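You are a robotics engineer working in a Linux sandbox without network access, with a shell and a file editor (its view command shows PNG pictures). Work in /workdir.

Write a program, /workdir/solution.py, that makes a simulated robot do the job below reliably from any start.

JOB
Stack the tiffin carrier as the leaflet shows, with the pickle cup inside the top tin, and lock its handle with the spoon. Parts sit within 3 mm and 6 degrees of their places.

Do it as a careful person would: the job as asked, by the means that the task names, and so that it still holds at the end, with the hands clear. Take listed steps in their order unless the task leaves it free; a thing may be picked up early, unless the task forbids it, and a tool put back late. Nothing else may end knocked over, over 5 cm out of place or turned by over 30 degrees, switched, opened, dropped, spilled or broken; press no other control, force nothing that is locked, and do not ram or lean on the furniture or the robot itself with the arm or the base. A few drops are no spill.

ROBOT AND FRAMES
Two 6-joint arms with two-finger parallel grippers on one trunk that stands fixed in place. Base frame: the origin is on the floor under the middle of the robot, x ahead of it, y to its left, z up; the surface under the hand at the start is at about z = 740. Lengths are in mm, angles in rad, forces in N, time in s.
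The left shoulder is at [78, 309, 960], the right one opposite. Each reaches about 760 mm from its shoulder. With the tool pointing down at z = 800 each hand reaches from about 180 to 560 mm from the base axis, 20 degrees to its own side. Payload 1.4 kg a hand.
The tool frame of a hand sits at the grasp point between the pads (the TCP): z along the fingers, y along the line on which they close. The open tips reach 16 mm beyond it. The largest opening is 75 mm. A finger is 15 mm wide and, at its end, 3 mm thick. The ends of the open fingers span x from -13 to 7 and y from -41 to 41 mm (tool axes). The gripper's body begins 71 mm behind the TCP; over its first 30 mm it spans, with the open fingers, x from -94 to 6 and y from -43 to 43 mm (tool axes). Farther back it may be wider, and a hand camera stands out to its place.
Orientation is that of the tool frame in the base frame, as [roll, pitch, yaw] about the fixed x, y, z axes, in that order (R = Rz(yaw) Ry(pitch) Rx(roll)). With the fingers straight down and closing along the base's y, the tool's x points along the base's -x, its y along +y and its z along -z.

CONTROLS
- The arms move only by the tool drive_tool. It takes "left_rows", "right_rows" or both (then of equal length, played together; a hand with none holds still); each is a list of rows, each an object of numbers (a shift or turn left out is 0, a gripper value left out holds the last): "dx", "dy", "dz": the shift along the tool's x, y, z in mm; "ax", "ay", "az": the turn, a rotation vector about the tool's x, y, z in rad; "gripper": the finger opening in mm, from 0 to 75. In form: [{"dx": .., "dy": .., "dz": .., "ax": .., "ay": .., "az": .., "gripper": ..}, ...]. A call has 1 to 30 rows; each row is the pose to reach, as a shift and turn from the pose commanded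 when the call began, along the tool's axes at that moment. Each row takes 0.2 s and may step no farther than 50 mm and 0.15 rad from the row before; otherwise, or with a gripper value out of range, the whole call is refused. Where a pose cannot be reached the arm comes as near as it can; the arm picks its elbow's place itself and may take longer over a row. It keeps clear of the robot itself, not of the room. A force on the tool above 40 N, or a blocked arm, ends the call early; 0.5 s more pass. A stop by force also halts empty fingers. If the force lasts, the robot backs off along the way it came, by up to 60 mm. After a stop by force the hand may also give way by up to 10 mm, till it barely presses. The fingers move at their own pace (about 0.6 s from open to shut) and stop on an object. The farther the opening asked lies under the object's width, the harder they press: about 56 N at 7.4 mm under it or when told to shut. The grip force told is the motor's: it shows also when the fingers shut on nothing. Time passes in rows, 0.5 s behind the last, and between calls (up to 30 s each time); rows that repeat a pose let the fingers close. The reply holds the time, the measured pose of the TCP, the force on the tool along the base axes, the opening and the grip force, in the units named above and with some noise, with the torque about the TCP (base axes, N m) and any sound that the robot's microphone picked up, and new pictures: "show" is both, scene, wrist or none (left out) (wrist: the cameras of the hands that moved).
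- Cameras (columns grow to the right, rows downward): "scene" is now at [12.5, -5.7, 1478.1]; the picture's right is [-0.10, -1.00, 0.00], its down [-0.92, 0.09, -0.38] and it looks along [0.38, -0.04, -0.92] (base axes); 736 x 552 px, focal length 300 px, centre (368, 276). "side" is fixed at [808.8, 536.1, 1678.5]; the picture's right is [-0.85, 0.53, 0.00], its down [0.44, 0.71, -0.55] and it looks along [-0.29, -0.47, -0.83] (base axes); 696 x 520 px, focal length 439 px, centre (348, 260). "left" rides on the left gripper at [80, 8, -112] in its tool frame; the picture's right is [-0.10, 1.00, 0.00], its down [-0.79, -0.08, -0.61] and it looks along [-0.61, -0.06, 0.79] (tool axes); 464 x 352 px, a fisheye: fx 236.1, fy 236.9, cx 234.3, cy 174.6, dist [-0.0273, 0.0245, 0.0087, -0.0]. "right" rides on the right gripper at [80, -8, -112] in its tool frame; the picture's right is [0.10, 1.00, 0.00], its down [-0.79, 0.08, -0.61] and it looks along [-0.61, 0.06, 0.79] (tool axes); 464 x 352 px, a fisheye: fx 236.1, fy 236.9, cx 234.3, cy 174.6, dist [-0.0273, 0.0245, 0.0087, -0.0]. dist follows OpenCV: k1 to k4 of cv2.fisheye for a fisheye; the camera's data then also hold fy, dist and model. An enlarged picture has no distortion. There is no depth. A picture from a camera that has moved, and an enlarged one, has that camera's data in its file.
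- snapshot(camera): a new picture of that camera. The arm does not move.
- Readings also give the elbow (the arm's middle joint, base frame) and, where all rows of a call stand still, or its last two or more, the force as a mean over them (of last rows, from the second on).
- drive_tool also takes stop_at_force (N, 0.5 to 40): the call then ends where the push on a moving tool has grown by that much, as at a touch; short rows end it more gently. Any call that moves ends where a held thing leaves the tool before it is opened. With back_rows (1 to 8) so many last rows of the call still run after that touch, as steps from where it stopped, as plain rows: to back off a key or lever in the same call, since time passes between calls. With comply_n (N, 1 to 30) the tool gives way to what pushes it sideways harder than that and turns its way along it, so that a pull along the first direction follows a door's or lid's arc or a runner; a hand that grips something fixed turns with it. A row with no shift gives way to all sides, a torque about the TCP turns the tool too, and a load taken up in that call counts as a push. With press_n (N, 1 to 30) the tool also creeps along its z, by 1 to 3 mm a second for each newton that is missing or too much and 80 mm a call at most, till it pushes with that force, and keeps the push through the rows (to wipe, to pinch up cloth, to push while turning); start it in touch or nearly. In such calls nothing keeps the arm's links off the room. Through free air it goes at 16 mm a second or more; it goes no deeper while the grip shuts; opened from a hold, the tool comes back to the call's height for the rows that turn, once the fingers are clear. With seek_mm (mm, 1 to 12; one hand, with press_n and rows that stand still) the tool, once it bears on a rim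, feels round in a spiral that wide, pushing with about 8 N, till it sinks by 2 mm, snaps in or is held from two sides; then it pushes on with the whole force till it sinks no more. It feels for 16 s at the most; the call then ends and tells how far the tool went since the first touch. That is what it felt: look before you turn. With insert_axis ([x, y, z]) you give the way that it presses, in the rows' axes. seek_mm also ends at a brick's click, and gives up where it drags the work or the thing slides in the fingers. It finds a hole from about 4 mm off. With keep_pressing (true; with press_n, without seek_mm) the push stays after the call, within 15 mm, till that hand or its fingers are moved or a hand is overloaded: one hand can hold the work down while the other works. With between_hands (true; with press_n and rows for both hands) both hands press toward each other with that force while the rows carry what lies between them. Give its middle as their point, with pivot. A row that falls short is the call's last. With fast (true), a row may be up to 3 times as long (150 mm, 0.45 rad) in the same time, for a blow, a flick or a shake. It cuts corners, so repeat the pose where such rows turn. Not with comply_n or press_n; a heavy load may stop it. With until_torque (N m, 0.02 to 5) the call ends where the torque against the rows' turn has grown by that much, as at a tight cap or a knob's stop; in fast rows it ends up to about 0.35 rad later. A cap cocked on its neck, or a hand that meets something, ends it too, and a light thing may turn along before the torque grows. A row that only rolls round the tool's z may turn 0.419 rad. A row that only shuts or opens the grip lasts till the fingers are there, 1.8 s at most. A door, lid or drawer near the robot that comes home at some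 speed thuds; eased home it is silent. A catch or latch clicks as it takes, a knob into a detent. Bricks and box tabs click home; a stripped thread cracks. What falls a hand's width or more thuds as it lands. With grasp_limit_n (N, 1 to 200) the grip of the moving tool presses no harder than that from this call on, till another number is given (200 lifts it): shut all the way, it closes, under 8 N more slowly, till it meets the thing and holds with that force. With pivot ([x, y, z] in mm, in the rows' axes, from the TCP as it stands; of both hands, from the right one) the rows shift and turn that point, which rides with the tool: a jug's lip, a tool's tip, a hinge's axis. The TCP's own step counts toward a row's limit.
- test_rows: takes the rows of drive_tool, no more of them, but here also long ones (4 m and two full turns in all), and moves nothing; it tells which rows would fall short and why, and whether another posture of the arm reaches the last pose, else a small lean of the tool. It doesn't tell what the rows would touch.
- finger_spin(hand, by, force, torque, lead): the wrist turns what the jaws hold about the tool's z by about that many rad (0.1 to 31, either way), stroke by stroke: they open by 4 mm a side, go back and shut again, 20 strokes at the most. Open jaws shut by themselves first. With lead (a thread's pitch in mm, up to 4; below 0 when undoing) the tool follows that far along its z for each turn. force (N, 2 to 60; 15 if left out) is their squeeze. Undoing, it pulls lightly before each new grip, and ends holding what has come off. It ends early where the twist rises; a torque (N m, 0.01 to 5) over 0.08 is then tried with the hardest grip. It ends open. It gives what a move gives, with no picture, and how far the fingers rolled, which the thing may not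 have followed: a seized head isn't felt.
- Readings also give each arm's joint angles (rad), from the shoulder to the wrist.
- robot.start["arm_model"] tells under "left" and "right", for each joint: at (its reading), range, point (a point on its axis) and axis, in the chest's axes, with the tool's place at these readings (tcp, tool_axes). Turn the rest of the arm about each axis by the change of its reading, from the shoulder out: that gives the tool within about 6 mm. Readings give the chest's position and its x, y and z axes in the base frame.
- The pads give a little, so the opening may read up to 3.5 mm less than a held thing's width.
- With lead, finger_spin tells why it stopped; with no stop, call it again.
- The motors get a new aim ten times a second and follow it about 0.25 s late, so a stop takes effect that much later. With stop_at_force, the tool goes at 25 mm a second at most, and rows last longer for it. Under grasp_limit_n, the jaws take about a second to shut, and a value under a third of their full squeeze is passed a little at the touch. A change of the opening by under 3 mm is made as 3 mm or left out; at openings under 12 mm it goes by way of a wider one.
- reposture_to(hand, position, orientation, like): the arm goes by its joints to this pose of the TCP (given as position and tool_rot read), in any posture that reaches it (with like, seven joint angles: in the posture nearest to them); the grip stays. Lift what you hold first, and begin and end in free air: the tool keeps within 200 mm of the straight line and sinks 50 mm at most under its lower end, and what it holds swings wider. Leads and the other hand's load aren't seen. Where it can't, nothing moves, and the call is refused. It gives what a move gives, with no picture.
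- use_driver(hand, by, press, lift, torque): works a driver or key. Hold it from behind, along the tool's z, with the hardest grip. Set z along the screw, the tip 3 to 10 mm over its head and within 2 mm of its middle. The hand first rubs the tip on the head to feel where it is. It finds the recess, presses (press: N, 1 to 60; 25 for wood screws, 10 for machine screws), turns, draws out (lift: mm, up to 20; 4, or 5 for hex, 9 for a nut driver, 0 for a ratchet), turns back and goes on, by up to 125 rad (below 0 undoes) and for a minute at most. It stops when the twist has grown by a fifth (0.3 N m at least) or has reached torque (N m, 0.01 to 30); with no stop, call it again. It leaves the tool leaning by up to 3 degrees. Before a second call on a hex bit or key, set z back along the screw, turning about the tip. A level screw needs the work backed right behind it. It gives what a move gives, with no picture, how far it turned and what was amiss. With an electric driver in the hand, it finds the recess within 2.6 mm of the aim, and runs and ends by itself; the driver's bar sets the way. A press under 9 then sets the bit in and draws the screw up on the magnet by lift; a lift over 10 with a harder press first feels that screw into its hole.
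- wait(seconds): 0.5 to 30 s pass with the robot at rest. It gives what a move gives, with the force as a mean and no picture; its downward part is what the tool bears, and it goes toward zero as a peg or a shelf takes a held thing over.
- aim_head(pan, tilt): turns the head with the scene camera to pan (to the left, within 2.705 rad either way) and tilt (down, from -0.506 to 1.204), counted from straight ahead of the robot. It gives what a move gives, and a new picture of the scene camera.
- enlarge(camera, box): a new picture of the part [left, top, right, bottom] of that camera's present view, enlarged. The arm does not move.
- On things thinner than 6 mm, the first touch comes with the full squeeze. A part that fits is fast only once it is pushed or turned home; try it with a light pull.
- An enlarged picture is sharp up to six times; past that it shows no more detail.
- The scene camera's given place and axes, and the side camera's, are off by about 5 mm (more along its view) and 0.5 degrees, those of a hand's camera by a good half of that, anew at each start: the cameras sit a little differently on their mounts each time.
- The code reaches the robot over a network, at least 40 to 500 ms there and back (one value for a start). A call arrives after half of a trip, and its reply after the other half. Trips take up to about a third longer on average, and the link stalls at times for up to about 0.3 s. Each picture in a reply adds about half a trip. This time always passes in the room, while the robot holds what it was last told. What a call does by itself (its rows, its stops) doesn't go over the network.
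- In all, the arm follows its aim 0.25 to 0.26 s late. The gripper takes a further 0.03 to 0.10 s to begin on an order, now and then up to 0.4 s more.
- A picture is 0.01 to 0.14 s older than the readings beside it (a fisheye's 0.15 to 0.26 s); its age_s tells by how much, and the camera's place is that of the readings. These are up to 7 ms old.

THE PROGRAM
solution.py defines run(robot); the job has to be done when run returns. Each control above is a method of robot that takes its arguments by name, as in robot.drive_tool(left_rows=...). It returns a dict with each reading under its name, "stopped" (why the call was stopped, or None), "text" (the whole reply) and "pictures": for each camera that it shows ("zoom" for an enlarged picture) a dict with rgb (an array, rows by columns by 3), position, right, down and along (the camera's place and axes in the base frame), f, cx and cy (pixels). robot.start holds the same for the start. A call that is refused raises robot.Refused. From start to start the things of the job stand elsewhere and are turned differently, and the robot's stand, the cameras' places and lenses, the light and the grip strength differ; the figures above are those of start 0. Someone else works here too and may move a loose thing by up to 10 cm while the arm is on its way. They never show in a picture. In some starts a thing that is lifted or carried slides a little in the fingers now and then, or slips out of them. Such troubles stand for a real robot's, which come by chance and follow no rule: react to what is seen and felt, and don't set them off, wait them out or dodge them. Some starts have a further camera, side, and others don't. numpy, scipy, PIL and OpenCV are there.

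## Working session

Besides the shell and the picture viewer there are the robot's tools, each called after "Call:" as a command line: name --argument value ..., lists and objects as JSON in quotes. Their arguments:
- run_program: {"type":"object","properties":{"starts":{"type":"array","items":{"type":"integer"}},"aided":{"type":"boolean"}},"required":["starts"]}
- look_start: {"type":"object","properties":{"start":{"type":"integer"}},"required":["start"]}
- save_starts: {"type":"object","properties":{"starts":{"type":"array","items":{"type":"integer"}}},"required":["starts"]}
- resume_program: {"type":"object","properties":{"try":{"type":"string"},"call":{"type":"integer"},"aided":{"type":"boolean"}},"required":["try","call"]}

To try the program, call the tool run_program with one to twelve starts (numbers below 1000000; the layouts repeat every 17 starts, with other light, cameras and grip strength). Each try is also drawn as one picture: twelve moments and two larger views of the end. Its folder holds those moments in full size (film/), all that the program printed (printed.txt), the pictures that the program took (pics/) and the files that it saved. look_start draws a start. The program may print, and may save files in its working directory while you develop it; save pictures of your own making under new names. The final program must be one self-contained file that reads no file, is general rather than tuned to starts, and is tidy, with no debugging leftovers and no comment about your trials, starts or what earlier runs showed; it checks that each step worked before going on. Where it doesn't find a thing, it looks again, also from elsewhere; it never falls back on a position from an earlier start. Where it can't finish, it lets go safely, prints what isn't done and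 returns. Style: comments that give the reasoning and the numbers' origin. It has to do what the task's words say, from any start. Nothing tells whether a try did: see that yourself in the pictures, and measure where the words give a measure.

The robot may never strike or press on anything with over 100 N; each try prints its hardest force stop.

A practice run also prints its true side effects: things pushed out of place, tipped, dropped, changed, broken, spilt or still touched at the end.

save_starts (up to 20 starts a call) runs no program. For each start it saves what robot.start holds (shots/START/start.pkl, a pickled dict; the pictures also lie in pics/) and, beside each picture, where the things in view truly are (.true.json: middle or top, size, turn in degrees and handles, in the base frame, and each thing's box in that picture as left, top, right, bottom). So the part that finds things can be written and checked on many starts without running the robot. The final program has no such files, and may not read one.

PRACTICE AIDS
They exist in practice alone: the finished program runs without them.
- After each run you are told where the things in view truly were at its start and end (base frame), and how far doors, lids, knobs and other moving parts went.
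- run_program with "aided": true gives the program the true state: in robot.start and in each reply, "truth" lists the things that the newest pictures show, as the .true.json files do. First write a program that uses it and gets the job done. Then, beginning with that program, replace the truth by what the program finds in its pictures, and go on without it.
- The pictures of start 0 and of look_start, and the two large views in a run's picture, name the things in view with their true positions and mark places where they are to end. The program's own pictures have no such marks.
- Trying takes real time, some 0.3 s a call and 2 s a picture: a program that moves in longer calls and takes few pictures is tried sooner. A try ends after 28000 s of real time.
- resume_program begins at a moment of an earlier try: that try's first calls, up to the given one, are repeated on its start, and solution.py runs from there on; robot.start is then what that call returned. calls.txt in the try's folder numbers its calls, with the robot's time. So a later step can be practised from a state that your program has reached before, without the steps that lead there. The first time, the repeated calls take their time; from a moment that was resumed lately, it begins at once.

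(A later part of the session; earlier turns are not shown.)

```bash
cd /workdir && cat src/50_bench.py
```

```text
# ------------------------------------------------------------------- bench
# The leaflet's steps, each with the height of the seated part's foot over the table.

LAYERS = [("tin", 5.0), ("lid", 35.0), ("tin", 51.0), ("lid", 81.0), ("tin", 97.0),
          ("cup", 102.0), ("lid", 127.0), ("handle", 147.0)]
PLATE = corners((35, 0, 850), (116, 441, 0))  # hides the table's near edge from the head


class Part:
    def __init__(self, kind, place):
        self.kind, self.place = kind, place

    @property
    def body(self):
        return apply(self.place, part_body(self.kind))

    def distance(self, place):
        return norm(self.place[:2, 3] - place[:2, 3])


class Bench:
    """What is known of the table: where the parts are, and what the arms must keep off."""

    def __init__(self, rig):
        self.rig = rig
        self.frame, self.loose = None, []
        self.layers = []  # the seated parts, in the frame's axes
        self.plan = Plan(rig.overview())
        self.table = self.plan.table_bounds()
        if self.table is None:
            raise Setback("the table isn't in view")
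        # Walls may stand just beyond the table's edges.
        _, far, right, left = self.table
        self.fixtures = ROBOT + [block(far + 30, 2000, -2000, 2000, 0, 2000),
                                 block(-500, 2000, -2000, right - 40, 0, 2000),
                                 block(-500, 2000, left + 40, 2000, 0, 2000)]
        self.rest = []  # the spoon's rest, taken to be under the spoon where that is first seen

    @property
    def stack(self):
        return [Part(part.kind, self.frame.place @ part.place) for part in self.layers]

    def solids(self, without=None):
        """Obstacles: everything but one part."""
        parts = [part for part in [self.frame, *self.stack, *self.loose]
                 if part not in (None, without)]
        rest = [] if without and without.kind == "spoon" else self.rest
        return self.fixtures + rest + [solid for part in parts
                                       for solid in part_solids(part.kind, part.place)]

    def stack_body(self, layers):
        """In the frame's axes, what so many layers hide of it; its posts stand outside them."""
        tops = [z + HEIGHT[kind] for kind, z in LAYERS[:layers] if kind in ("tin", "lid")]
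        return [drum(RADIUS["tin"] + 0.5, 8, max(tops))] if tops else []

    def examine(self, kind, guess, span=22, spread=STANDING, turn=None, riders=()):
        """A close look with the head camera at what may be a part."""
        view = self.rig.enlarged("scene", Part(kind, guess).body, span + 14)
        turn = turn or (90 * DEG if kind in ("tin", "frame") else 8 * DEG)
        fit = locate(kind, guess, view, span, spread, turn, riders, [PLATE])
        if kind in ("tin", "lid"):  # their rims are alike, so the colour inside has to agree
            inside = view.project(apply(fit.place, ring(35, HEIGHT[kind], 0)[:, :3]))
            if (np.median(sample(view.layers, inside)[:, TEAL]) > 8) != (kind == "lid"):
                return Fit(guess)
        return fit

    def first_survey(self):
        """Finds the parts and tall things, and levels the head camera's pose by the parts' feet."""
        self.find_frame(UNLEVELLED)
        self.find_loose(UNLEVELLED)
        eye = self.rig.head[:3, 3]
        parts = [p for p in [self.frame, *self.loose] if p.kind not in ("cup", "spoon")]
        feet = np.array([part.place[:3, 3] for part in parts])
        # Feet are good to 0.7 mm; the camera's told height to 8 mm and its tilt to 0.5 degrees.
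        slopes = np.column_stack([np.ones(len(feet)), np.cross(feet - eye, Z)[:, :2]])
        weights = np.ones(len(feet))
        for _ in range(6):
            rows = np.vstack([slopes * weights[:, None] / 0.7, np.diag([1 / 8, 115, 115])])
            wanted = np.r_[(TABLE - feet[:, 2]) * weights / 0.7, 0, 0, 0]
            error = np.linalg.lstsq(rows, wanted, rcond=None)[0]
            weights = 1 / np.hypot(1, (feet[:, 2] + slopes @ error - TABLE) / 1.2)
        fix = pose(eye + Z * error[0], rot([*error[1:], 0])) @ pose(-eye)
        self.rig.head = self.plan.view.place = fix @ self.rig.head
        for part in [self.frame, *self.loose]:
            part.place = standing(part.kind, fix @ part.place, self.rig.head[:3, 3])
        for near, _, right, left in self.plan.tall_things(self.table):
            self.fixtures.append(block(near, 2000, right, left, TABLE, TABLE + 280))

    def find_loose(self, spread=STANDING):
        """Looks over the table; a part that lies where it was known to isn't examined anew."""
        self.plan = Plan(self.rig.overview())
        known, self.loose = self.loose, []
        wanted = [kind for kind, _ in LAYERS[len(self.layers):]] + ["spoon"]
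        guesses = {kind: self.plan.candidates(kind, wanted.count(kind) + 3)
                   for kind in ("lid", "tin", "handle", "cup", "spoon") if kind in wanted}
        self.loose = [part for part in known
                      if any(part.distance(guess) < 9 for guess in guesses.get(part.kind, ()))]
        for kind in guesses:
            for guess in guesses[kind]:
                if (len(self.parts_of(kind)) < wanted.count(kind)
                        and not self.behind_stack(guess)
                        and all(part.distance(guess) > 30 for part in self.loose)):
                    fit = self.examine(kind, guess, spread=spread)
                    if fit.share > (0.55 if kind == "spoon" else 0.68) and fit.seen > 0.45:
                        self.loose.append(Part(kind, fit.place))
        self.note_rest()

    def behind_stack(self, place):
        view = self.plan.view
        bodies = self.stack_body(len(self.layers)) + [drum(RADIUS["frame"], 0, 8)]
        return view.covered(view.project(place[None, :3, 3]),
                            [apply(self.frame.place, body) for body in bodies])[0]

    def note_rest(self):
        for spoon in self.parts_of("spoon"):
            self.rest = self.rest or [Solid(spoon.place, (-5, 0, -9), (50, 20, 12))]

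    def parts_of(self, kind):
        return [part for part in self.loose if part.kind == kind]

    def forget(self, part):
        self.loose = [other for other in self.loose if other is not part]

    def find_frame(self, spread=STANDING):
        """Finds the frame; of its two like poses, that whose y points away from the head."""
        riders = self.stack_body(len(self.layers) + 1) if self.frame else []
        best = self.frame and self.examine("frame", self.frame.place, 20, spread, 30 * DEG, riders)
        if not best or best.share < 0.62:
            # It is new to us or has been moved: whatever tops it shows where to look.
            self.plan = Plan(self.rig.overview())
            tops = [("frame", 0.0)] + [layer for layer in LAYERS[:len(self.layers) + 1]
                                       if layer[0] in ("tin", "lid")]
            for kind, lift in tops[-2:] if self.frame else tops[:1]:
                for guess in self.plan.candidates(kind, 5, lift):
                    if not best or best.share < 0.8:
                        fit = self.examine("frame", shifted(guess, -Z * lift), 22, spread,
                                           riders=riders)
                        best = fit if not best or fit.seen > best.seen else best
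        if not best or not best.good:
            raise Setback("the frame isn't in view")
        place = matched("frame", best.place, self.facing_head(best.place[:3, 3]))
        self.frame = self.frame or Part("frame", place)
        self.frame.place = place

    def facing_head(self, spot):
        x, y, _ = spot - self.rig.head[:3, 3]
        return level(spot, np.arctan2(y, x) - np.pi / 2)

    def seat(self):
        """Where the next layer belongs. A tin has some play, and its lid and cup go by it."""
        kind, z = LAYERS[len(self.layers)]
        tins = [part.place[:3, 3] * [1, 1, 0] for part in self.layers if part.kind == "tin"]
        play = tins[-1] * {"lid": 1, "cup": 0.5}.get(kind, 0) if tins else 0 * Z
        return self.frame.place @ pose(play + Z * z)

    def next_layer(self):
        """The next layer's part if it is on the stack, well seated or not; else None."""
        kind, seat = LAYERS[len(self.layers)][0], self.seat()
        span, spread = (32, spreads(50, 1, 1, 1)) if kind == "cup" else (15, FREE)
        for lift in (0,) if kind == "cup" else (0, 22):
            fit = self.examine(kind, shifted(seat, Z * lift), span, spread, 20 * DEG)
            if (fit.share > 0.6 and self.frame.distance(fit.place) < span
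                    and fit.place[2, 3] > seat[2, 3] - 8):
                return Part(kind, matched(kind, fit.place, seat))
        return None

    def accept(self, part):
        """Counts the next layer's part as stacked if it is well within 3 mm and 6 degrees."""
        seat = self.seat()
        shift, turn = offset(seat, part.place)
        # Distance is what the camera judges worst, so the place is taken at the seat's height.
        place = standing(part.kind, part.place, self.rig.head[:3, 3], seat[2, 3])
        seated = (norm(offset(seat, place)[0]) < (1.8 if part.kind == "cup" else 2.6)
                  and shift[2] < 2.5 and norm(turn[:2]) < (3 if part.kind == "handle" else 1.6) * DEG)
        if seated:
            self.layers.append(Part(part.kind, inv(self.frame.place) @ place))
        return seated

    def free_spots(self, part, keep_off):
        """Places of bare table with room for the part, 190 mm or more from keep_off."""
        room = norm(part_body(part.kind)[:, :2]).max() + 22
        free = self.plan.free_radius()
        return [np.array([x, y, TABLE])
                for i, x in list(enumerate(Plan.XS))[::8] for j, y in list(enumerate(Plan.YS))[::8]
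                if 250 < x < 620 and abs(y) < 640 and norm(keep_off[:2, 3] - (x, y)) > 190
                and (free[i, j] > room or part.distance(pose((x, y, 0))) < 17)]


def standing(kind, place, eye, floor=TABLE):
    """The pose slid along the line of sight till the part stands level on a floor."""
    middle = apply(place, Z[None] * HEIGHT[kind] * (kind in RADIUS))[0]
    height = floor + (21 if kind == "spoon" else 0)
    slide = (middle - eye) * (height - place[2, 3]) / (middle - eye)[2]
    return level(middle + slide - Z * HEIGHT[kind] * (kind in RADIUS), yaw_of(place))


def matched(kind, place, other):
    """Of the poses that look alike by the part's symmetry, the one turned most like other."""
    turn = wrap(yaw_of(other) - yaw_of(place))
    return spun(place, turn if kind in ROUND else np.round(turn / np.pi) * np.pi)
```

```bash
cd /workdir && cat src/60_job.py; cat dev/hooks.py mk.sh
```

```text
# --------------------------------------------------------------------- job

SQUEEZE = {"cup": 20}  # N; the thin cup would give in the full grip
ON_TO_TABLE = [(32 * Z, np.inf), (10 * Z, 2.5)]


def way_down(kind, z):
    """Stops on the way to a seat at height z: a shift in the frame's axes, and the mm allowed."""
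    clear = POST_TOP - z  # how high the part must be held to pass over the posts
    if kind == "lid":
        # It passes the posts by under 2 mm, so it comes in between them from the far side,
        # where its round edge finds the gap. Its plug is 18 mm deep, and tight for the last 8.
        return [(62 * Y + 48 * Z, np.inf), (26 * Y + 26 * Z, 2.0), (23 * Z, 1.0), (12 * Z, 2.5)]
    if kind == "tin":  # its foot passes the posts' tips, then its lugs, 29 mm up, take them
        stops = [(clear + 28, np.inf), (clear + 6, 0.9), (clear - 18, 1.5),
                 *[(h, 2.0) for h in np.arange(clear - 55, 25, -50)], (9, 1.5)]
    elif kind == "cup":
        stops = [(clear + 12, np.inf), (50, 2.0), (22, 1.2), (5, 0.8)]
    else:
        stops = [(clear + 28, np.inf), (clear + 5, 0.8), (clear - 8, 1.8), (6, 1.8)]
    return [(height * Z, slack) for height, slack in stops]


class Move:
    """One way to bring a part to a goal, and what it costs."""

    def __init__(self, cost=np.inf, part=None, hand=None, grasp=None, goal=None):
        self.cost, self.part, self.hand, self.grasp, self.goal = cost, part, hand, grasp, goal


def cheapest(moves):
    return min(moves, key=lambda move: move.cost, default=Move())


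class Job:
    def __init__(self, robot):
        self.rig = Rig(robot)
        self.arms = self.rig.arms
        self.bench = Bench(self.rig)
        self.site = None
        self.presses = 0  # on the lid now in work
        self.tried = []  # the grasps used on this layer; a retry rather takes another

    # Planning

    def arrivals(self, kind, goal, solids, stops):
        """For each hand and family of grasps: (cost, grasp) for setting a part down at goal."""
        entry = np.array([goal[:3, :3] @ shift for shift, _ in stops])
        watched = shifted(goal, entry[1])
        # The share of its edges that the gripper may well hide from the head camera.
        bearable = {"lid": 0.55, "cup": 1.0}.get(kind, 0.4)

        def further_cost(grasp):
            bodies = [apply(watched @ grasp.tool, body) for body in gripper_bodies(grasp.width)]
            drawn = Drawn(kind, watched, self.bench.plan.view, bodies)
            return grasp.cost + ((1 - len(drawn.pixels) / drawn.total) / bearable) ** 4

        return {(hand, family): found for hand in self.arms for family, found
                in best_by_family(hand, kind, goal, solids, entry, further_cost).items()}

    def direct_move(self, part, goal, arrivals, solids):
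        """The best move to goal in a single grasp."""
        moves = []
        for hand in self.arms:
            for family, (cost, grasp) in best_by_family(hand, part.kind, part.place, solids).items():
                if (hand, family) in arrivals:
                    more, twin = arrivals[hand, family]
                    more += 1.5 * self.tried.count((part.kind, hand, family))
                    moves.append(Move(cost + more, part, hand, grasp,
                                      goal @ twin.tool @ inv(grasp.tool)))
        return cheapest(moves)

    def move_aside(self, part, site, onward):
        """The best move to a free spot; onward(place) is the cost of going on from there."""
        bench = self.bench
        solids = bench.solids(part)
        hands = [hand for hand in self.arms if best_by_family(hand, part.kind, part.place, solids)]

        def awkwardness(spot):  # an arm is most at ease about 330 mm ahead of its foot
            return min((norm(spot - ARM_FOOT[hand] * [1, 0.8, 0] - [330, 0, TABLE])
                        for hand in hands), default=0)

        spots, best = [], Move()
        for spot in sorted(bench.free_spots(part, site), key=awkwardness):
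            if len(spots) >= 8 or best.cost < 4 + 2 * len(spots):
                break
            if all(norm(spot - other) > 60 for other in spots):
                spots.append(spot)
                for yaw in [0] if part.kind in ROUND else np.arange(0, 180, 30) * DEG:
                    goal = level(spot, yaw)
                    arrivals = self.arrivals(part.kind, goal, solids, ON_TO_TABLE)
                    move = self.direct_move(part, goal, arrivals, solids)
                    if move.cost < best.cost:
                        move.cost += onward(goal)
                        best = cheapest([best, move])
        return best

    def move_toward(self, part, goal, stops):
        """The move to goal, or to a spot where the part can be taken anew if that is easier."""
        solids = self.bench.solids(part)
        arrivals = self.arrivals(part.kind, goal, solids, stops)
        direct = self.direct_move(part, goal, arrivals, solids)
        if direct.cost < 10:
            return direct
        detour = self.move_aside(part, goal, lambda place: 3 + self.direct_move(
            Part(part.kind, place), goal, arrivals, solids).cost)
        return cheapest([direct, detour])

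    def blockers(self, site):
        """Loose parts so near the site that the frame, or later the hand, would lack room."""
        room = {"tin": 150, "lid": 140, "cup": 125, "handle": 165, "spoon": 0}
        return [part for part in self.bench.loose if part.distance(site) < room[part.kind]]

    def choose_site(self):
        """Where to stack: in reach of both hands, with the posts square to the head's sight.

        The camera judges depth worst, and that way the posts' tapered tips forgive the most.
        """
        bench = self.bench
        fixed = bench.fixtures + [solid for spoon in bench.parts_of("spoon")
                                  for solid in part_solids("spoon", spoon.place)]

        def cost(site):
            x, y, _ = site[:3, 3]
            low, high = (min(solid.distance(site[:3, 3] + Z * z) for solid in fixed)
                         for z in (15, 200))
            reach = np.hypot(x - 60, abs(y) + 300)  # of the farther arm
            return ((max(reach - 400, 0) / 50) ** 2 + (max(350 - x, 0) / 20) ** 2
                    + (max(110 - low, 0) / 6) ** 2 + (max(200 - high, 0) / 15) ** 2
                    + 2.5 * len(self.blockers(site)))

        return min((bench.facing_head(np.array([x, y, TABLE]))
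                    for x in range(320, 500, 10) for y in range(-140, 141, 10)), key=cost)

    # Looking

    def edge_on(self, arm, part):
        """Whether a strong lean has brought the hand's camera down to the plane of the rim."""
        sight = self.rig.camera(arm.hand)[:3, 3] - apply(part.place, Z[None] * HEIGHT["tin"])[0]
        return part.kind == "tin" and unit(sight) @ part.place[:3, 2] < np.sin(8 * DEG)

    def sight_part(self, arm, part, span):
        """Learns from the hand's camera where the tool truly is against a standing part."""
        if self.edge_on(arm, part):
            return
        hiding = arm.bodies(fingers_only=True)
        if arm.load:
            hiding.append(Part(arm.load.kind, arm.tool @ arm.load.in_hand).body)
        view = self.rig.enlarged(arm.hand, part.body, span / 2 + 4)
        fit = locate(part.kind, part.place, view, span, bodies=hiding)
        if not (fit.good and arm.seen_at(part.place @ inv(fit.place) @ arm.tool)):
            raise Setback(f"the {part.kind} isn't where it was")

    def sight_load(self, arm):
        """Learns from the hand's camera how the load sits in the fingers."""
        load = arm.load
        if arm.opening < load.grasp.width / 2:
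            raise Setback(f"the {load.kind} has slipped out")
        part = Part(load.kind, arm.tool @ load.in_hand)
        if not self.edge_on(arm, part):
            view = self.rig.enlarged(arm.hand, part.body, 10)
            fit = locate(part.kind, part.place, view, 14, turn=14 * DEG,
                         bodies=arm.bodies(fingers_only=True))
            if fit.good:
                load.in_hand = inv(arm.tool) @ fit.place

    def watch(self, arm, arrived, stacking):
        """Learns where the load truly is, and the frame if stacking.

        On arrival the tool may be some centimetres off; after that it strays but little.
        """
        load, bench = arm.load, self.bench
        span, spread = (32, spreads(20, 6, 4, 5)) if arrived else (10, spreads(10, 2.5, 1.5, 3))
        # The head camera judges the height and tilt of small parts poorly, but past these the
        # hand's camera sees the stack.
        by_hand = stacking and load.kind in ("cup", "handle")
        if arrived or by_hand:
            self.sight_load(arm)
        if by_hand:
            self.sight_part(arm, bench.stack[-1], span)
            if load.kind == "cup":
                return
            spread = spreads(10, 0.8, 0.4, 5)
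        part = Part(load.kind, arm.tool @ load.in_hand)
        points = np.vstack([part.body, bench.frame.body]) if stacking else part.body
        view = self.rig.enlarged("scene", points, span)
        riders = [apply(inv(part.place), body) for body in arm.bodies()]
        fit = locate(part.kind, part.place, view, span, spread, riders=riders)
        if not (fit.good and arm.seen_at(fit.place @ inv(load.in_hand))):
            if arrived:
                raise Setback(f"the {load.kind} isn't seen in the hand")
            self.watch(arm, True, stacking)  # it may have slid in the fingers
        elif stacking:
            fit = locate("frame", bench.frame.place, view, 8, spreads(4, 0.01, 0.001, 4), 10 * DEG,
                         bench.stack_body(len(bench.layers)),
                         arm.bodies() + [Part(load.kind, fit.place).body])
            if fit.share > 0.6 and fit.seen > 0.15:
                bench.frame.place = fit.place
            elif arrived and fit.share < 0.4:
                raise Setback("the frame isn't where it was")

    # Handling

    def park(self, arm):
        """Takes the arm out of the head camera's sight, but not beyond the table's edge."""
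        side = np.sign(ARM_FOOT[arm.hand][1])
        edge = abs(self.bench.table[3 if side > 0 else 2])
        swing = side * np.arcsin(np.clip((edge - 335) / 304, 0.2, 0.9))
        tool = pose(ARM_FOOT[arm.hand] + rot(Z * swing) @ (200, 0, 30), tool_axes(swing, 0))
        if apart(arm.tool, tool) > 25:
            arm.travel(tool, self.bench.solids())

    def close_on(self, move):
        """Comes down on the part by the hand's camera, and grips it."""
        arm, part, grasp = self.arms[move.hand], move.part, move.grasp
        self.tried.append((part.kind, move.hand, grasp.family))
        first, over, around = part.place @ grasp.tool @ grasp.way_in
        arm.travel(first, self.bench.solids(), grasp.opening)
        self.bench.forget(part)  # whatever happens now, it will have to be looked for anew
        self.sight_part(arm, part, 36)
        for stop, slack in ((over, 2.0), (around, 1.2)):
            for _ in range(4):
                arm.glide(stop, slack=slack, loose=0 * Z)
                self.sight_part(arm, part, 10)
                if apart(arm.tool, stop) < 1.3 * slack:
                    break
            if apart(arm.tool, stop) > 3 * slack:
                raise Setback(f"the fingers don't get round the {part.kind}")
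        arm.grip(0, grasp_limit_n=SQUEEZE.get(part.kind, 200))
        if not grasp.width / 2 < arm.opening < grasp.width + 4:
            arm.grip(grasp.opening)
            raise Setback(f"the fingers missed the {part.kind}")
        arm.load = Load(part.kind, grasp, part.place)
        return arm

    def carry(self, move, stops):
        """Takes the part and lowers it on to its goal, looking and correcting at each stop."""
        arm, bench, stacking = self.close_on(move), self.bench, stops is not ON_TO_TABLE
        load, on_frame = arm.load, inv(bench.frame.place) @ move.goal

        def target(shift):
            goal = bench.frame.place @ pose(shift) @ on_frame
            return goal @ inv(load.in_hand)

        arm.glide(shifted(arm.tool, Z * 30))
        self.sight_load(arm)
        arm.travel(target(stops[0][0]), bench.solids(move.part))
        self.watch(arm, True, stacking)
        for shift, slack in stops[1:]:
            for _ in range(4):
                arm.glide(target(shift), 7, slack)
                self.watch(arm, False, stacking)
                miss = apart(arm.tool @ load.in_hand, target(shift) @ load.in_hand, Z)
                if miss < 1.3 * slack:
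                    break
            if miss > 3 * slack:
                raise Setback(f"the {load.kind} doesn't line up with its place")
        arm.glide(target(-2.5 * Z), stride=4)
        if stacking and load.kind == "lid":
            self.press_lid(arm)
        self.let_go(arm, target(stops[0][0]))

    def press_lid(self, arm):
        """A lid takes up to 25 N; the joints' friction may add to that, so a retry is harder."""
        self.presses += 1
        arm.load.origin = None  # pulling it out now would lift the tin with it
        arm.press_down(27 if self.presses == 1 else 35)

    def let_go(self, arm, away=None):
        grasp, arm.load = arm.load.grasp, None
        arm.grip(grasp.opening)
        arm.glide(shifted(arm.tool @ grasp.way_in[1], 8 * Z), 15)
        if away is not None and away[2, 3] > arm.tool[2, 3]:
            arm.glide(away, 20)

    # The steps

    def prepare(self):
        for arm in self.arms.values():
            sure = arm.measure_mount()
            self.park(arm)
            if not sure:
                arm.measure_mount()
        self.bench.first_survey()
        self.site = self.choose_site()

    def set_out_frame(self):
        """One move toward having the frame stand on the site; tells if it already does."""
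        site, frame = self.site, self.bench.frame
        shift, turn = offset(site, frame.place)
        if norm(shift) < 20 and norm(turn) < 12 * DEG:
            return True
        moves = [self.move_aside(part, site, lambda place: 0) for part in self.blockers(site)]
        move = cheapest(moves or [self.move_toward(frame, site, ON_TO_TABLE)])
        if move.part is None:
            raise Setback("no way to move the frame into reach")
        self.carry(move, ON_TO_TABLE)
        self.note_moved(move)
        return False

    def note_moved(self, move):
        move.part.place = move.goal
        if move.part is not self.bench.frame:
            self.bench.loose.append(move.part)

    def add_layer(self, tried):
        """One move toward having the next layer seated; tells if it already is."""
        bench = self.bench
        kind, z = LAYERS[len(bench.layers)]
        top = bench.next_layer() if tried else None
        if top and bench.accept(top):
            self.presses, self.tried = 0, []
            return True
        if not top:
            bench.find_loose()
            if not bench.layers and not self.set_out_frame():
                return False
        seat, stops = bench.seat(), way_down(kind, z)
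        move = cheapest(self.move_toward(part, seat, stops)
                        for part in ([top] if top else bench.parts_of(kind)))
        if move.part is None:
            raise Setback(f"no {kind} is in view and in reach")
        if top and kind == "lid" and top.place[2, 3] < seat[2, 3] + 11 and tilt_of(top.place) < 5 * DEG:
            arm = self.close_on(move)  # it is in the tin, but not home
            self.press_lid(arm)
            self.let_go(arm, shifted(arm.tool, seat[:3, :3] @ stops[0][0]))
        elif bench.frame.distance(move.goal) < 10:
            self.carry(move, stops)
        else:
            self.carry(move, ON_TO_TABLE)
            self.note_moved(move)
        return False

    def recover(self):
        """Sets down whatever is held where it came from, and frees the hands."""
        for arm in self.arms.values():
            load = arm.load
            if load and (load.origin is None or arm.opening < load.grasp.width / 2):
                arm.load = None
                arm.grip(load.grasp.opening)
            safe = TABLE + POST_TOP + (55 if arm.load else 25)
            if arm.tool[2, 3] < safe or not arm.aim_is_sure:
                near = self.bench.frame.distance(arm.tool) < 130
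                arm.rise_to(max(safe * near, arm.tool[2, 3] + (15 if near else 45)))
            if arm.load:
                tool = load.origin @ inv(load.in_hand)
                frame = self.bench.frame if load.kind == "frame" else None
                arm.travel(shifted(tool, Z * 35), self.bench.solids(frame))
                arm.follow([arm.reading_for(shifted(tool, -Z * 12))], 5, stop_at_force=15)
                self.let_go(arm)
                arm.rise_to(arm.tool[2, 3] + 30)

    def achieve(self, step):
        """Repeats a step, with a new look before each move, till it finds itself done."""
        setbacks = 0
        for tries in range(14):
            try:
                if tries:
                    for arm in self.arms.values():
                        self.park(arm)
                    self.bench.find_frame()
                if step(tries > 0):
                    return
            except Setback as setback:
                self.recover()
                setbacks += 1
                if setbacks == 6:
                    raise
                print("Trying again:", setback)
        raise Setback("too many tries")

    def finish(self):
        while len(self.bench.layers) < len(LAYERS):
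            self.achieve(self.add_layer)


def run(robot):
    try:
        job = Job(robot)
        job.prepare()
        job.finish()
    except Setback as setback:
        print("Not done:", setback)


# DEV HOOKS
import pickle, time, traceback, sys, builtins, base64
np.set_printoptions(precision=1, suppress=True, linewidth=200)
LOG = []; STATES = {}; _logf = []
def log(*a):
    if not _logf: _logf.append(open('log.txt', 'w'))
    builtins.print(*a, file=_logf[0], flush=True)
def print(*a, **k):
    log(Proxy.n, *a); builtins.print(Proxy.n, *[str(x)[:110] for x in a])
class Proxy:
    n = 0; t = 0.0; last = None; F = np.zeros(3); truth = {}
    def __init__(s, r): s.r = r; s.start = r.start; s.Refused = r.Refused
    def __getattr__(s, k):
        f = getattr(s.r, k)
        def g(**a):
            out = f(**a); Proxy.n += 1; Proxy.last = out
            if out.get('time'): Proxy.t = out['time']
            if k == 'drive_tool':
                h = 'left' if 'left_rows' in a else 'right'
                Proxy.F = np.array(out[h + '_wrist_force'])
                odd = [l for l in out['text'].split('\n') if not l.startswith(('left', 'right', 'chest', 'head', 'time', 'stops so far'))]
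                if out['stopped'] or odd: log('   !!', Proxy.n, out['stopped'], odd)
                if norm(Proxy.F) > 12: log('   force', Proxy.n, Proxy.F, out[h + '_position'])
            return out
        return g
NAMES = {'tiffin frame': 'frame', 'tiffin tin': 'tin', 'tin lid': 'lid', 'pickle cup': 'cup', 'carrying handle': 'handle', 'locking spoon': 'spoon'}
def true_of(kind, place):
    T = [t for t in (Proxy.last or {}).get('truth') or [] if NAMES.get(t['name']) == kind]
    if not T: return ''
    t = min(T, key=lambda t: norm(np.array(t['centre']) - place[:3, 3] - Z * HEIGHT[kind] / 2))
    return 'T %d %d %.0f y%d t%d' % (*t['centre'][:2], t['centre'][2] - t['size'][2] / 2 * (kind != 'spoon'), t['yaw'], t['tilt'])
def note(who, kind, guess, view, fit, a=(), k={}):
    LOG.append(dict(n=getattr(view, 'n', Proxy.n), who=who, kind=kind, guess=guess, cam=view.place, a=a, k=k, fit=fit.place, share=fit.share, truth=(Proxy.last or {}).get('truth')))
    d, r = offset(guess, fit.place)
    log(' %3d %-10s %-6s %.2f/%.2f %s t%.1f y%.0f d%s r%s F%s %s' % (Proxy.n, who, kind, fit.share, fit.seen, fit.place[:3, 3], tilt_of(fit.place) / DEG, yaw_of(fit.place) / DEG, d, r / DEG, np.rint(Proxy.F).astype(int), true_of(kind, fit.place)))
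_locate = locate
def locate(kind, guess, view, span, spread=FREE, turn=8 * DEG, riders=(), bodies=()):
    fit = _locate(kind, guess, view, span, spread, turn, riders, bodies)
    note(sys._getframe(1).f_code.co_name, kind, guess, view, fit, (span, spread, turn), dict(riders=riders, bodies=bodies))
    return fit
def after(cls, name, f):
    o = getattr(cls, name)
    def g(*a, **k):
        r = o(*a, **k); f(r, *a, **k); return r
    setattr(cls, name, g)
def before(cls, name, f):
    o = getattr(cls, name)
    def g(*a, **k):
        f(*a, **k); return o(*a, **k)
    setattr(cls, name, g)
SUMMARY = []
def _take(s, m, *a, **k):
    SUMMARY.append('%s@%d' % (m.part.kind[:3], Proxy.n))
    log('TAKE', Proxy.n, 't=%.0f' % Proxy.t, m.part.kind, m.hand, m.part.place[:3, 3], '->', m.goal[:3, 3], 'lean %.0f cost %.1f' % (m.grasp.family[1] / DEG, m.cost), np.array(m.grasp.family[0]))
before(Job, 'close_on', _take)
after(Rig, 'enlarged', lambda r, *a, **k: setattr(r, 'n', Proxy.n))
after(Arm, 'grip', lambda r, s, o, **k: log('   grip', Proxy.n, o, '->', s.opening, 'shift', s.shift, 'skew', s.skew / DEG, 'sag', s.sag * 1000, 'F', Proxy.F))
after(Arm, 'seen_at', lambda r, s, t: LOG.append(dict(n=Proxy.n, who='seen', hand=s.hand, reading=s.reading, tool=t, load=s.load and s.load.kind)))
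after(Job, 'sight_load', lambda r, s, arm: log('     in hand off', *[v * k for v, k in zip(offset(inv(arm.load.grasp.tool), arm.load.in_hand), (1, 1 / DEG))]))
before(Bench, 'accept', lambda s, p: log('SEATED?', Proxy.n, len(s.layers), p.kind, *[v * k for v, k in zip(offset(s.seat(), p.place), (1, 1 / DEG))]))
after(Bench, 'accept', lambda r, s, p: (SUMMARY.append('ok' if r else 'NO'), log('   ->', r)))
def freeze(o, memo):
    if isinstance(o, (Plan, Proxy)): return None
    if isinstance(o, dict): return {k: (('shape', v.shape) if k == 'rgb' else freeze(v, memo)) for k, v in o.items() if k not in ('pictures', 'truth')}
    if isinstance(o, list): return [freeze(v, memo) for v in o]
    if type(o).__name__ in globals() and hasattr(o, '__dict__'):
        if id(o) not in memo:
            memo[id(o)] = d = {'__c': type(o).__name__}; d.update(freeze(o.__dict__, memo))
        return memo[id(o)]
    return o
def thaw(o, memo):
    if isinstance(o, list): return [thaw(v, memo) for v in o]
    if not isinstance(o, dict): return o
    if '__c' not in o: return {k: (np.zeros(v[1], np.uint8) if k == 'rgb' else thaw(v, memo)) for k, v in o.items()}
    if id(o) not in memo:
        c = globals()[o['__c']]; memo[id(o)] = x = c.__new__(c); x.__dict__.update({k: thaw(v, memo) for k, v in o.items() if k != '__c'})
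    return memo[id(o)]
for _n in ('add_layer', 'lock'):
    if hasattr(Job, _n): before(Job, _n, lambda s, *a: STATES.__setitem__(Proxy.n, pickle.dumps(freeze(s, {}))))
def revive(robot, blob, n):
    job = thaw(pickle.loads(base64.b64decode(blob)), {}); job.rig.robot = robot; Proxy.n = n
    job.bench.plan = Plan(job.rig.overview()); return job
_run = run
def run(robot):
    try: _run(Proxy(robot))
    except Exception: builtins.print(traceback.format_exc()[-700:]); log(traceback.format_exc())
    pickle.dump(LOG, open('log.pkl', 'wb')); pickle.dump(STATES, open('states.pkl', 'wb'))
    builtins.print(' '.join(SUMMARY), 'cpu %.0f' % time.process_time())
#!/bin/bash
# mk.sh [extra dev files]: solution.py = src + dev hooks (+extras); mk.sh final: src only
cd /workdir
if [ "$1" = final ]; then cat src/*.py > solution.py; else cat src/*.py dev/hooks.py "$@" > solution.py; fi
python3 -c "import solution"
```

```bash
cd /workdir && cp -r src bak/src_1320 && cat tools/lib.py tools/resume.py tools/show.py tools/lg.sh tools/sub.py tools/bias.py tools/t_plan.py
```

```text
import pickle,json,time,glob,sys,os
os.chdir('/workdir')
for f in sorted(glob.glob('src/[1-3]*.py')): exec(compile(open(f).read(),f,'exec'))
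np.set_printoptions(precision=1,suppress=True,linewidth=190)
sys.path.insert(0,'tools')
from mont import mont
def load(f):
    j=json.load(open(f[:-4]+'.json'));j['rgb']=cv2.imread(f)[...,::-1].copy();return j
def view_of(f):
    p=load(f);return View(p,camera_place(p))
def overlay(view,kind,place,bodies=(),im=None,k=1,col=(0,255,0)):
    if im is None:
        im=np.clip(view.rgb[...,::-1]*1.2,0,255).astype(np.uint8).copy()
        if k!=1: im=cv2.resize(im,None,fx=k,fy=k,interpolation=cv2.INTER_CUBIC)
    d=Drawn(kind,place,view,bodies)
    for p,a in zip(d.pixels,d.along):
        q=lambda x:tuple(np.rint(((x+.5)*k-.5)*16).astype(int).tolist())
        cv2.line(im,q(p-a*.6),q(p+a*.6),col,1,cv2.LINE_AA,4)
    return im
def cal(kind):
    return [(P,View(load(f),C),f) for k,P,f,C in pickle.load(open('tools/cal.pkl','rb')) if k==kind]
FLAT=(50,50,.01,1e-4,1e-4,.3)
def crop(im,view,pts,k=1,m=10):
    p=view.project(pts)*k;a=np.maximum(p.min(0)-m,0).astype(int);b=(p.max(0)+m).astype(int);return im[a[1]:b[1],a[0]:b[0]]
def sharp_score(kind,C,spread=FLAT):
    s=0
    for P,v,*b in C:
        b=b[0] if b and not isinstance(b[0],str) else []
        fit=refine(kind,P,[(v,b)],spread,(1.6,1.0,.8));d=Drawn(kind,fit.place,v,b);sc=v.scale_at(d.points.mean(0))
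        o,h=find_steps(v,d,1.2*sc);s+=np.mean((h>0)/(1+(o/sc/.3)**2))
    return s/len(C)
def tune(kind,make,p,C,spread=FLAT,steps=(.6,.3,.15)):
    def ev(p):
        EDGES[kind]=lambda eye:make(eye,**p);return sharp_score(kind,C,spread)
    best=ev(p);print(round(best,3))
    for st in steps:
        for rep in range(3):
            ch=False
            for k in p:
                for sg in(1,-1):
                    moved=False
                    while True:
                        q={**p,k:round(p[k]+sg*st,2)};e=ev(q)
                        if e>best+1e-4: best,p,ch,moved=e,q,True,True
                        else: break
                    if moved: break
            if not ch: break
    print(round(best,3),p);ev(p);return p
def logs(run):
    d=glob.glob('runs/%s*'%run)[0];return d,pickle.load(open(d+'/log.pkl','rb'))
def logview(d,e): return View(load('%s/pics/%03d_zoom.png'%(d,e['n'])),e['cam'])
def hid(e,P): return [apply(P,b) for b in e['k'].get('riders',())]+list(e['k'].get('bodies',()))
def plot(series,w=600,h=450,title=''):
    im=np.full((h,w,3),255,np.uint8);A=np.vstack([np.c_[x,y] for x,y in series]);lo,hi=A.min(0),A.max(0);hi=hi+1e-9
    f=lambda p:(((p-lo)/(hi-lo)*[w-60,50-h])+[45,h-25]).astype(np.int32)
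    for ax in(0,1):
        st=10**np.floor(np.log10((hi-lo)[ax]/2));st*=1 if (hi-lo)[ax]/st<10 else 2
        for g in np.arange(np.ceil(lo[ax]/st)*st,hi[ax],st):
            a,b=lo.copy(),hi.copy();a[ax]=b[ax]=g;cv2.line(im,f(a),f(b),(220,220,220));cv2.putText(im,'%g'%round(g,4),f(a)+([-8,15] if ax==0 else [-40,4]),0,.4,(0,0,0))
    for (x,y),c in zip(series,itertools.cycle([(200,0,0),(0,150,0),(0,0,220),(0,150,200),(150,0,150)])):
        P=f(np.c_[x,y]);cv2.polylines(im,[P],False,c,1,cv2.LINE_AA)
        for p in P: cv2.circle(im,p,2,c,-1)
    cv2.putText(im,title,(60,16),0,.5,(0,0,0));return im
def picfile(d,n):
    C=[l.split() for l in open(d+'/calls.txt')];C=[int(c[0]) for c in C if c[3] in('enlarge','snapshot','aim_head')]
    F=sorted((f for f in glob.glob(d+'/pics/*.png') if '/000_' not in f),key=lambda f:int(f.split('/')[-1].split('_')[0]));return F[C.index(n)]
def logview(d,e): return View(load(picfile(d,e['n'])),e['cam'])
# resume.py RUN CALL [exp.py] : builds solution.py to go on from a saved job state
import sys,glob,pickle,base64,os
d=glob.glob('/workdir/runs/%s*'%sys.argv[1])[0];S=pickle.load(open(d+'/states.pkl','rb'));n=int(sys.argv[2])
if n not in S: sys.exit('states at %s'%sorted(S))
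open('/workdir/exp/res.py','w').write('BLOB, BLOB_N = %r, %d\ndef _run(robot):\n    job = revive(robot, BLOB, BLOB_N)\n    go_on(job)\ndef go_on(job): job.finish()\n'%(base64.b64encode(S[n]),n))
os.system('/workdir/mk.sh exp/res.py '+' '.join(sys.argv[3:]))
# show.py RUN cols width n n n ... : overlays of logged fits -> view/a.png
exec(open('/workdir/tools/lib.py').read())
d,L=logs(sys.argv[1]);ims=[]
for n in map(int,sys.argv[4:]):
    im=None
    for e in L:
        if e['n']==n and 'fit' in e:
            v=logview(d,e);B=hid(e,e['fit']);im=overlay(v,e['kind'],e['fit'],B,im=im,col=(0,255,255))
            for b in B: cv2.polylines(im,[cv2.convexHull(np.clip(v.project(b),-9999,9999).astype(np.int32))],True,(200,120,60),1)
    if im is None: im=cv2.imread(picfile(d,n))
    cv2.putText(im,str(n),(4,22),0,.8,(0,255,0),2);ims.append(im)
mont(ims,'view/a.png',int(sys.argv[2]),int(sys.argv[3]))
#!/bin/bash
# lg.sh RUN n0 n1 : compact log lines
python3 - "$@" <<'P'
import sys,re,glob
f=glob.glob('/workdir/runs/%s*'%sys.argv[1]);f=min(f,key=len)+'/log.txt';a,b=int(sys.argv[2]),int(sys.argv[3]);n=0
for l in open(f):
    m=re.match(r'\s*(?:TAKE|grip|SEATED\?|!!|force)?\s*(\d+) ',l)
    if m: n=int(m.group(1))
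    if a<=n<=b: print(re.sub(r'\.(?=[ \]])','',re.sub(r' +',' ',l.rstrip())).replace('[ ','[').replace(' ]',']').replace('-0 ','0 ').replace('-0]','0]')[:190])
P
def sub(f,a,b):
    f='/workdir/'+f;s=open(f).read(); assert s.count(a)==1,(f,a,s.count(a)); open(f,'w').write(s.replace(a,b))
def cut(f,a,b,new):
    """replace from the start of a up to (not including) the start of b"""
    f='/workdir/'+f;s=open(f).read(); assert s.count(a)==1,(f,a,s.count(a)); i=s.index(a); j=s.index(b,i) if b else len(s); open(f,'w').write(s[:i]+new+s[j:])
# bias.py RUN.. : head-camera fits of stacked parts against truth (after removing the planar error)
exec(open('/workdir/tools/lib.py').read())
N={'tiffin frame':'frame','tiffin tin':'tin','tin lid':'lid','pickle cup':'cup','carrying handle':'handle','locking spoon':'spoon'}
def pairs(run):
    d,L=logs(run);cam=[e for e in L if e['who']=='examine'][-1]['cam'];out=[]
    for e in L:
        if e['who'] in('examine','watch') and e['share']>.62 and e['truth']:
            k=e['kind'].split()[0];P=cam@inv(e['cam'])@e['fit'];T=[t for t in e['truth'] if N.get(t['name'])==k]
            if not T or k=='spoon': continue
            h=HEIGHT[k]*(k in RADIUS);tr=[np.array(t['centre'])+Z*(h-t['size'][2]/2) for t in T];p=apply(P,Z[None]*h)[0]
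            i=np.argmin(norm(np.array(tr)-p));t=tr[i]
            if norm(t-p)<20: s=p-cam[:3,3];out.append((e,k,p-s*(p[2]-t[2])/s[2],t,p[2]-t[2],wrap(yaw_of(P)-T[i]['yaw']*DEG,np.pi)/DEG))
    B=[(q,t) for e,k,q,t,*_ in out if k=='lid' and t[2]<761 or k in('tin',) and t[2]<789 or k=='handle' and t[2]<741]
    Q=np.array([b[0][:2] for b in B]);T=np.array([b[1][:2] for b in B])
    A=np.vstack([np.c_[np.ones(len(T)),0*T[:,0],-T[:,1]],np.c_[0*T[:,0],np.ones(len(T)),T[:,0]]]);c=np.linalg.lstsq(A,(Q-T).T.ravel(),rcond=None)[0]
    print(run,'planar',c[:2],round(c[2]/DEG,2),'res %.2f'%np.std(A@c-(Q-T).T.ravel()))
    return [(e,k,t[2]-740,np.r_[q[:2]-t[:2]-c[:2]-c[2]*np.array([-t[1],t[0]]),dz,(dy-c[2]/DEG)*(k not in ROUND)]) for e,k,q,t,dz,dy in out]
G={}
for run in sys.argv[1:]:
    for e,k,z,err in pairs(run):
        rid=e['k']['riders'];lv=int(rid[0][:,2].max()/20)*20 if k=='frame' and len(rid)==1 else int(z/46)*46
        G.setdefault((e['who'],k,lv),[]).append(np.r_[err,e['share']*10])
for k in sorted(G): print(k,len(G[k]),np.median(G[k],0),np.std(G[k],0))
exec(open('/workdir/tools/lib.py').read())
for f in sorted(glob.glob('src/[4-9]*.py')): exec(compile(open(f).read(),f,'exec'))
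N={'tiffin frame':'frame','tiffin tin':'tin','tin lid':'lid','pickle cup':'cup','carrying handle':'handle','locking spoon':'spoon'}
class FR:
    def __init__(s,p): s.p=p;s.head=camera_place(p);s.arms={'left':None,'right':None}
    def overview(s): return View(s.p,s.head)
def mkjob(i):
    s=pickle.load(open(f'shots/{i}/start.pkl','rb'));T=json.load(open(f'shots/{i}/pics/000_scene.true.json'))['things']
    j=Job.__new__(Job);j.rig=FR(s['pictures']['scene']);j.arms=j.rig.arms;b=j.bench=Bench(j.rig)
    for f in glob.glob(f'shots/{i}/pics/*.true.json')+glob.glob(f'shots/{i+17}/pics/*.true.json'):
        for t in json.load(open(f))['things']:
            k=N.get(t['name'])
            if k:
                p=Part(k,level((*t['centre'][:2],761 if k=='spoon' else 740),t['yaw']*DEG))
                if k=='frame': b.frame=p;p.place=matched(k,p.place,b.facing_head(p.place[:3,3]))
                elif all(q.distance(p.place)>5 for q in b.loose): b.loose.append(p)
    b.note_rest()
    for near,_,r,l in b.plan.tall_things(b.table):
        if near>560 and l-r>380 and l>200: b.fixtures.append(block(near,2000,r,l,TABLE,TABLE+280))
    return j
def parkpose(j,h):
    side=np.sign(ARM_FOOT[h][1]);sw=side*np.arcsin(np.clip((abs(j.bench.table[3 if side>0 else 2])-335)/304,.2,.9))
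    return pose(ARM_FOOT[h]+rot(Z*sw)@(200,0,30),tool_axes(sw,0))
def show(j,m,rise):
    if m.part is None: return 'NONE'
    b=j.bench;g=m.grasp;P=parkpose(j,m.hand);T=m.part.place@g.tool;B=gripper_balls(g.opening);G=shifted(m.goal,b.frame.place[:3,:3]@rise[0][0])@g.tool
    r=[route(m.hand,P,T@g.way_in[0],B,b.solids()),route(m.hand,shifted(T,Z*30),G,np.vstack([B,moved_balls(inv(g.tool),part_balls(m.part.kind))]),b.solids(m.part)),route(m.hand,G,P,B,b.solids())]
    return '%s%s:%s%d/%.0f%s'%(m.part.kind,'' if rise is not ON_TO_TABLE or m.part.kind=='frame' and norm(m.goal[:3,3]-j.site[:3,3])<1 else '>(%d,%d)'%tuple(m.goal[:2,3]),m.hand[0].upper(),round(g.family[1]/DEG),m.cost,''.join('!%d'%n for n,x in enumerate(r) if x is None))
if __name__=='__main__':
  for i in map(int,sys.argv[1:]):
    t=time.time();j=mkjob(i);b=j.bench;j.site=j.choose_site();o=[]
    def carry(m,st):
        o.append(show(j,m,st));b.forget(m.part)
        if st is not ON_TO_TABLE: b.layers.append(Part(m.part.kind,inv(b.frame.place)@b.seat()))
        elif m.part is b.frame: m.goal=matched('frame',m.goal,b.facing_head(m.goal[:3,3]))
    j.carry=carry;b.find_loose=lambda:None
    fs=b.free_spots;b.free_spots=lambda p,k:[s for s in fs(p,k) if all(q is p or q.distance(pose(s))>140 for q in b.loose if q.kind!='spoon')]
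    try:
        while len(b.layers)<8 and len(o)<20: j.add_layer(False)
    except Setback as e: o.append(str(e))
    print(i,j.site[:2,3],' '.join(o),'%.0fs'%(time.time()-t),flush=True)
```

```bash
cd /workdir && ls runs/021_start12 runs/021_start12/pics | head -30; tools/lg.sh 021_start12 285 330
```

```text
runs/021_start12:
calls.txt
film
film.png
log.pkl
log.txt
pics
printed.txt
solution.py
states.pkl

runs/021_start12/pics:
000_left.json
000_left.png
000_right.json
000_right.png
000_scene.json
000_scene.png
000_side.json
000_side.png
001_scene.json
001_scene.png
002_left.json
002_left.png
003_right.json
003_right.png
004_scene.json
004_scene.png
005_zoom.json
005_zoom.png
 285 sight_part cup 0.98/0.98 [267 374.2 739.1] t0.8 y0 d[-0.2 1.5 -0.9] r[0.8 0.3 0] F[-1 2 2] T 263 370 740 y-13 t0
 287 sight_part cup 0.99/0.99 [266.7 373.6 739.9] t0.1 y0 d[-0.5 0.9 -0.1] r[-0.1 0.1 0] F[-2 0 0] T 263 370 740 y-13 t0
 grip 288 0 -> 44.6 shift [3.6 -3.3 1.8] skew [-1.7 0.8 0] sag [1.4 -2.2 -1.7 -1 2.1 -3.7] F [-2.7 -0.3 1]
 290 sight_load cup 1.00/0.65 [269.2 371.6 771.9] t0.7 y0 d[0.2 -0.4 0.5] r[-0.3 -0.3 0] F[2 0 -2] T 265 370 772 y-13 t0
 in hand off [0.3 -0.1 -0.6] [0.2 0.4 -0.1]
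 293 sight_load cup 1.00/0.65 [357.2 4.3 930.4] t0.3 y175 d[0 0.8 0.5] r[0.3 0.1 0] F[-3 3 -2] T 360 7 930 y163 t2
 in hand off [0.9 -0.1 -1.4] [0.3 0.7 -0.1]
 294 sight_part tin 0.82/0.63 [348.6 -4.3 838.5] t1.4 y-102 d[-7.5 -7 1.7] r[-1.1 1 2.8] F[-3 3 -2] T 353 0 838 y76 t0
 296 sight_load cup 1.00/0.65 [357.1 2.3 892.2] t0.3 y175 d[0 -0.1 -0.1] r[0 0 0] F[2 0 1] T 354 1 892 y166 t0
 in hand off [0.8 -0.1 -1.3] [0.3 0.7 -0.1]
 297 sight_part tin 0.77/0.58 [355.8 2.2 837.3] t0.1 y-104 d[-0.3 -0.4 0.4] r[0 -0.1 0.2] F[2 0 1] T 353 0 838 y76 t0
 301 sight_load cup 0.77/0.50 [356.2 2 862.1] t0.1 y175 d[0 -0.5 -0.4] r[-0.1 0 0] F[5 -3 1] T 353 0 862 y166 t0
 in hand off [0.5 -0.1 -0.8] [0.3 0.5 -0.1]
 302 sight_part tin 0.74/0.60 [356.4 2.6 837.2] t0.3 y-104 d[0.3 -0.1 0.3] r[-0.3 -0.1 0.2] F[5 -3 1] T 353 0 838 y76 t0
 305 sight_load cup 0.90/0.58 [356.3 2.3 847.3] t0.1 y175 d[0 -0.3 -0.2] r[-0.1 0 0] F[0 0 0] T 352 0 848 y166 t0
 in hand off [0.3 -0.2 -0.5] [0.3 0.4 -0.1]
 306 sight_part tin 0.75/0.53 [356.9 3.1 836.9] t0.1 y-104 d[0.8 0.4 0.1] r[-0.1 0 0.2] F[0 0 0] T 353 0 838 y76 t0
 309 sight_load cup 0.81/0.52 [356.6 1.7 846.5] t0.1 y175 d[0 -0.3 -0.2] r[-0.1 -0.1 0] F[0 0 0] T 354 0 848 y166 t0
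 in hand off [0 -0.2 -0.3] [0.2 0.3 -0.1]
 310 sight_part tin 0.75/0.52 [355.9 2.4 836.7] t0.0 y-104 d[-0.3 -0.3 -0.2] r[0 0 0] F[0 0 0] T 353 0 838 y76 t0
 grip 312 58 -> 57.7 shift [5.8 4.4 -1.8] skew [1.5 -0.7 -3.3] sag [-1.1 -4.8 0.6 -3 0.9 0.2] F [0.8 1.1 1.6]
 316 examine frame 0.74/0.54 [356.9 2 739.9] t0.0 y-104 d[0 -0.1 0] r[0 0 0.1] F[1 -1 -1] T 352 0 740 y-103 t0
 317 examine cup 0.17/0.17 [399.9 -10.4 841.8] t0.2 y-104 d[43.3 -12.7 0] r[0.1 0.2 0] F[1 -1 -1] T 354 0 842 y166 t0
 319 examine cup 0.08/0.08 [410.4 869.8 740] t0.0 y0 d[5.4 6.8 0] r[0 0 0] F[1 -1 -1] T 354 0 842 y166 t0
 320 examine cup 0.27/0.27 [721.6 -301.7 740] t0.0 y0 d[4.6 -6.7 0] r[0 0 0] F[1 -1 -1] T 354 0 842 y166 t0
 321 examine cup 0.21/0.21 [654.9 220.9 740] t0.0 y0 d[6.9 2.9 0] r[0 0 0] F[1 -1 -1] T 354 0 842 y166 t0
321 Trying again: no cup is in view and in reach
 322 examine frame 0.75/0.55 [356.9 2 739.9] t0.0 y-104 d[0 0 0] r[0 0 0] F[1 -1 -1] T 352 0 740 y-103 t0
 323 examine cup 0.17/0.17 [399.8 -10.8 841.8] t0.2 y-104 d[43.3 -13 0] r[0.1 0.2 0] F[1 -1 -1] T 354 0 842 y166 t0
 325 examine cup 0.08/0.08 [409.3 869.8 740] t0.0 y0 d[7.3 6.8 0] r[0 0 0] F[1 -1 -1] T 354 0 842 y166 t0
 326 examine cup 0.29/0.29 [721.5 -303.9 740] t0.0 y0 d[4.5 -5.9 0] r[0 0 0] F[1 -1 -1] T 354 0 842 y166 t0
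 327 examine cup 0.19/0.19 [655.1 220.8 740] t0.0 y0 d[7.1 2.8 0] r[0 0 0] F[1 -1 -1] T 354 0 842 y166 t0
327 Trying again: no cup is in view and in reach
 328 examine frame 0.75/0.55 [356.9 2 739.8] t0.0 y-104 d[0 0 0] r[0 0 0] F[1 -1 -1] T 352 0 740 y-103 t0
 329 examine cup 0.18/0.18 [399.9 -10.1 841.8] t0.2 y-104 d[43.4 -12.4 0] r[0.1 0.2 0] F[1 -1 -1] T 354 0 842 y166 t0
```

```bash
cd /workdir && grep -n "examine *cup" runs/021_start3/log.txt | tail -12 | cut -c1-60 | head -3; grep -n "examine *cup" runs/021_start3/log.txt | grep " 84" | head -1| cut -c1-60; grep -n "examine *cup" runs/021_start10/log.txt | grep " 84[0-9]\.[0-9]\]" | head -1| cut -c1-60; python3 tools/show.py 021_start12 2 700 309 317
```

```text
282: 452 examine    cup    0.08/0.08 [368.6 767.6 740. ] t0.
283: 453 examine    cup    0.08/0.08 [427.7 768.1 740. ] t0.
286: 455 examine    cup    0.13/0.13 [423.4  18.2 841.7] t0.
258: 427 examine    cup    0.09/0.09 [425.9  19.9 841.8] t0.
229: 356 examine    cup    0.12/0.12 [391.9 -20.3 841.8] t0.
```

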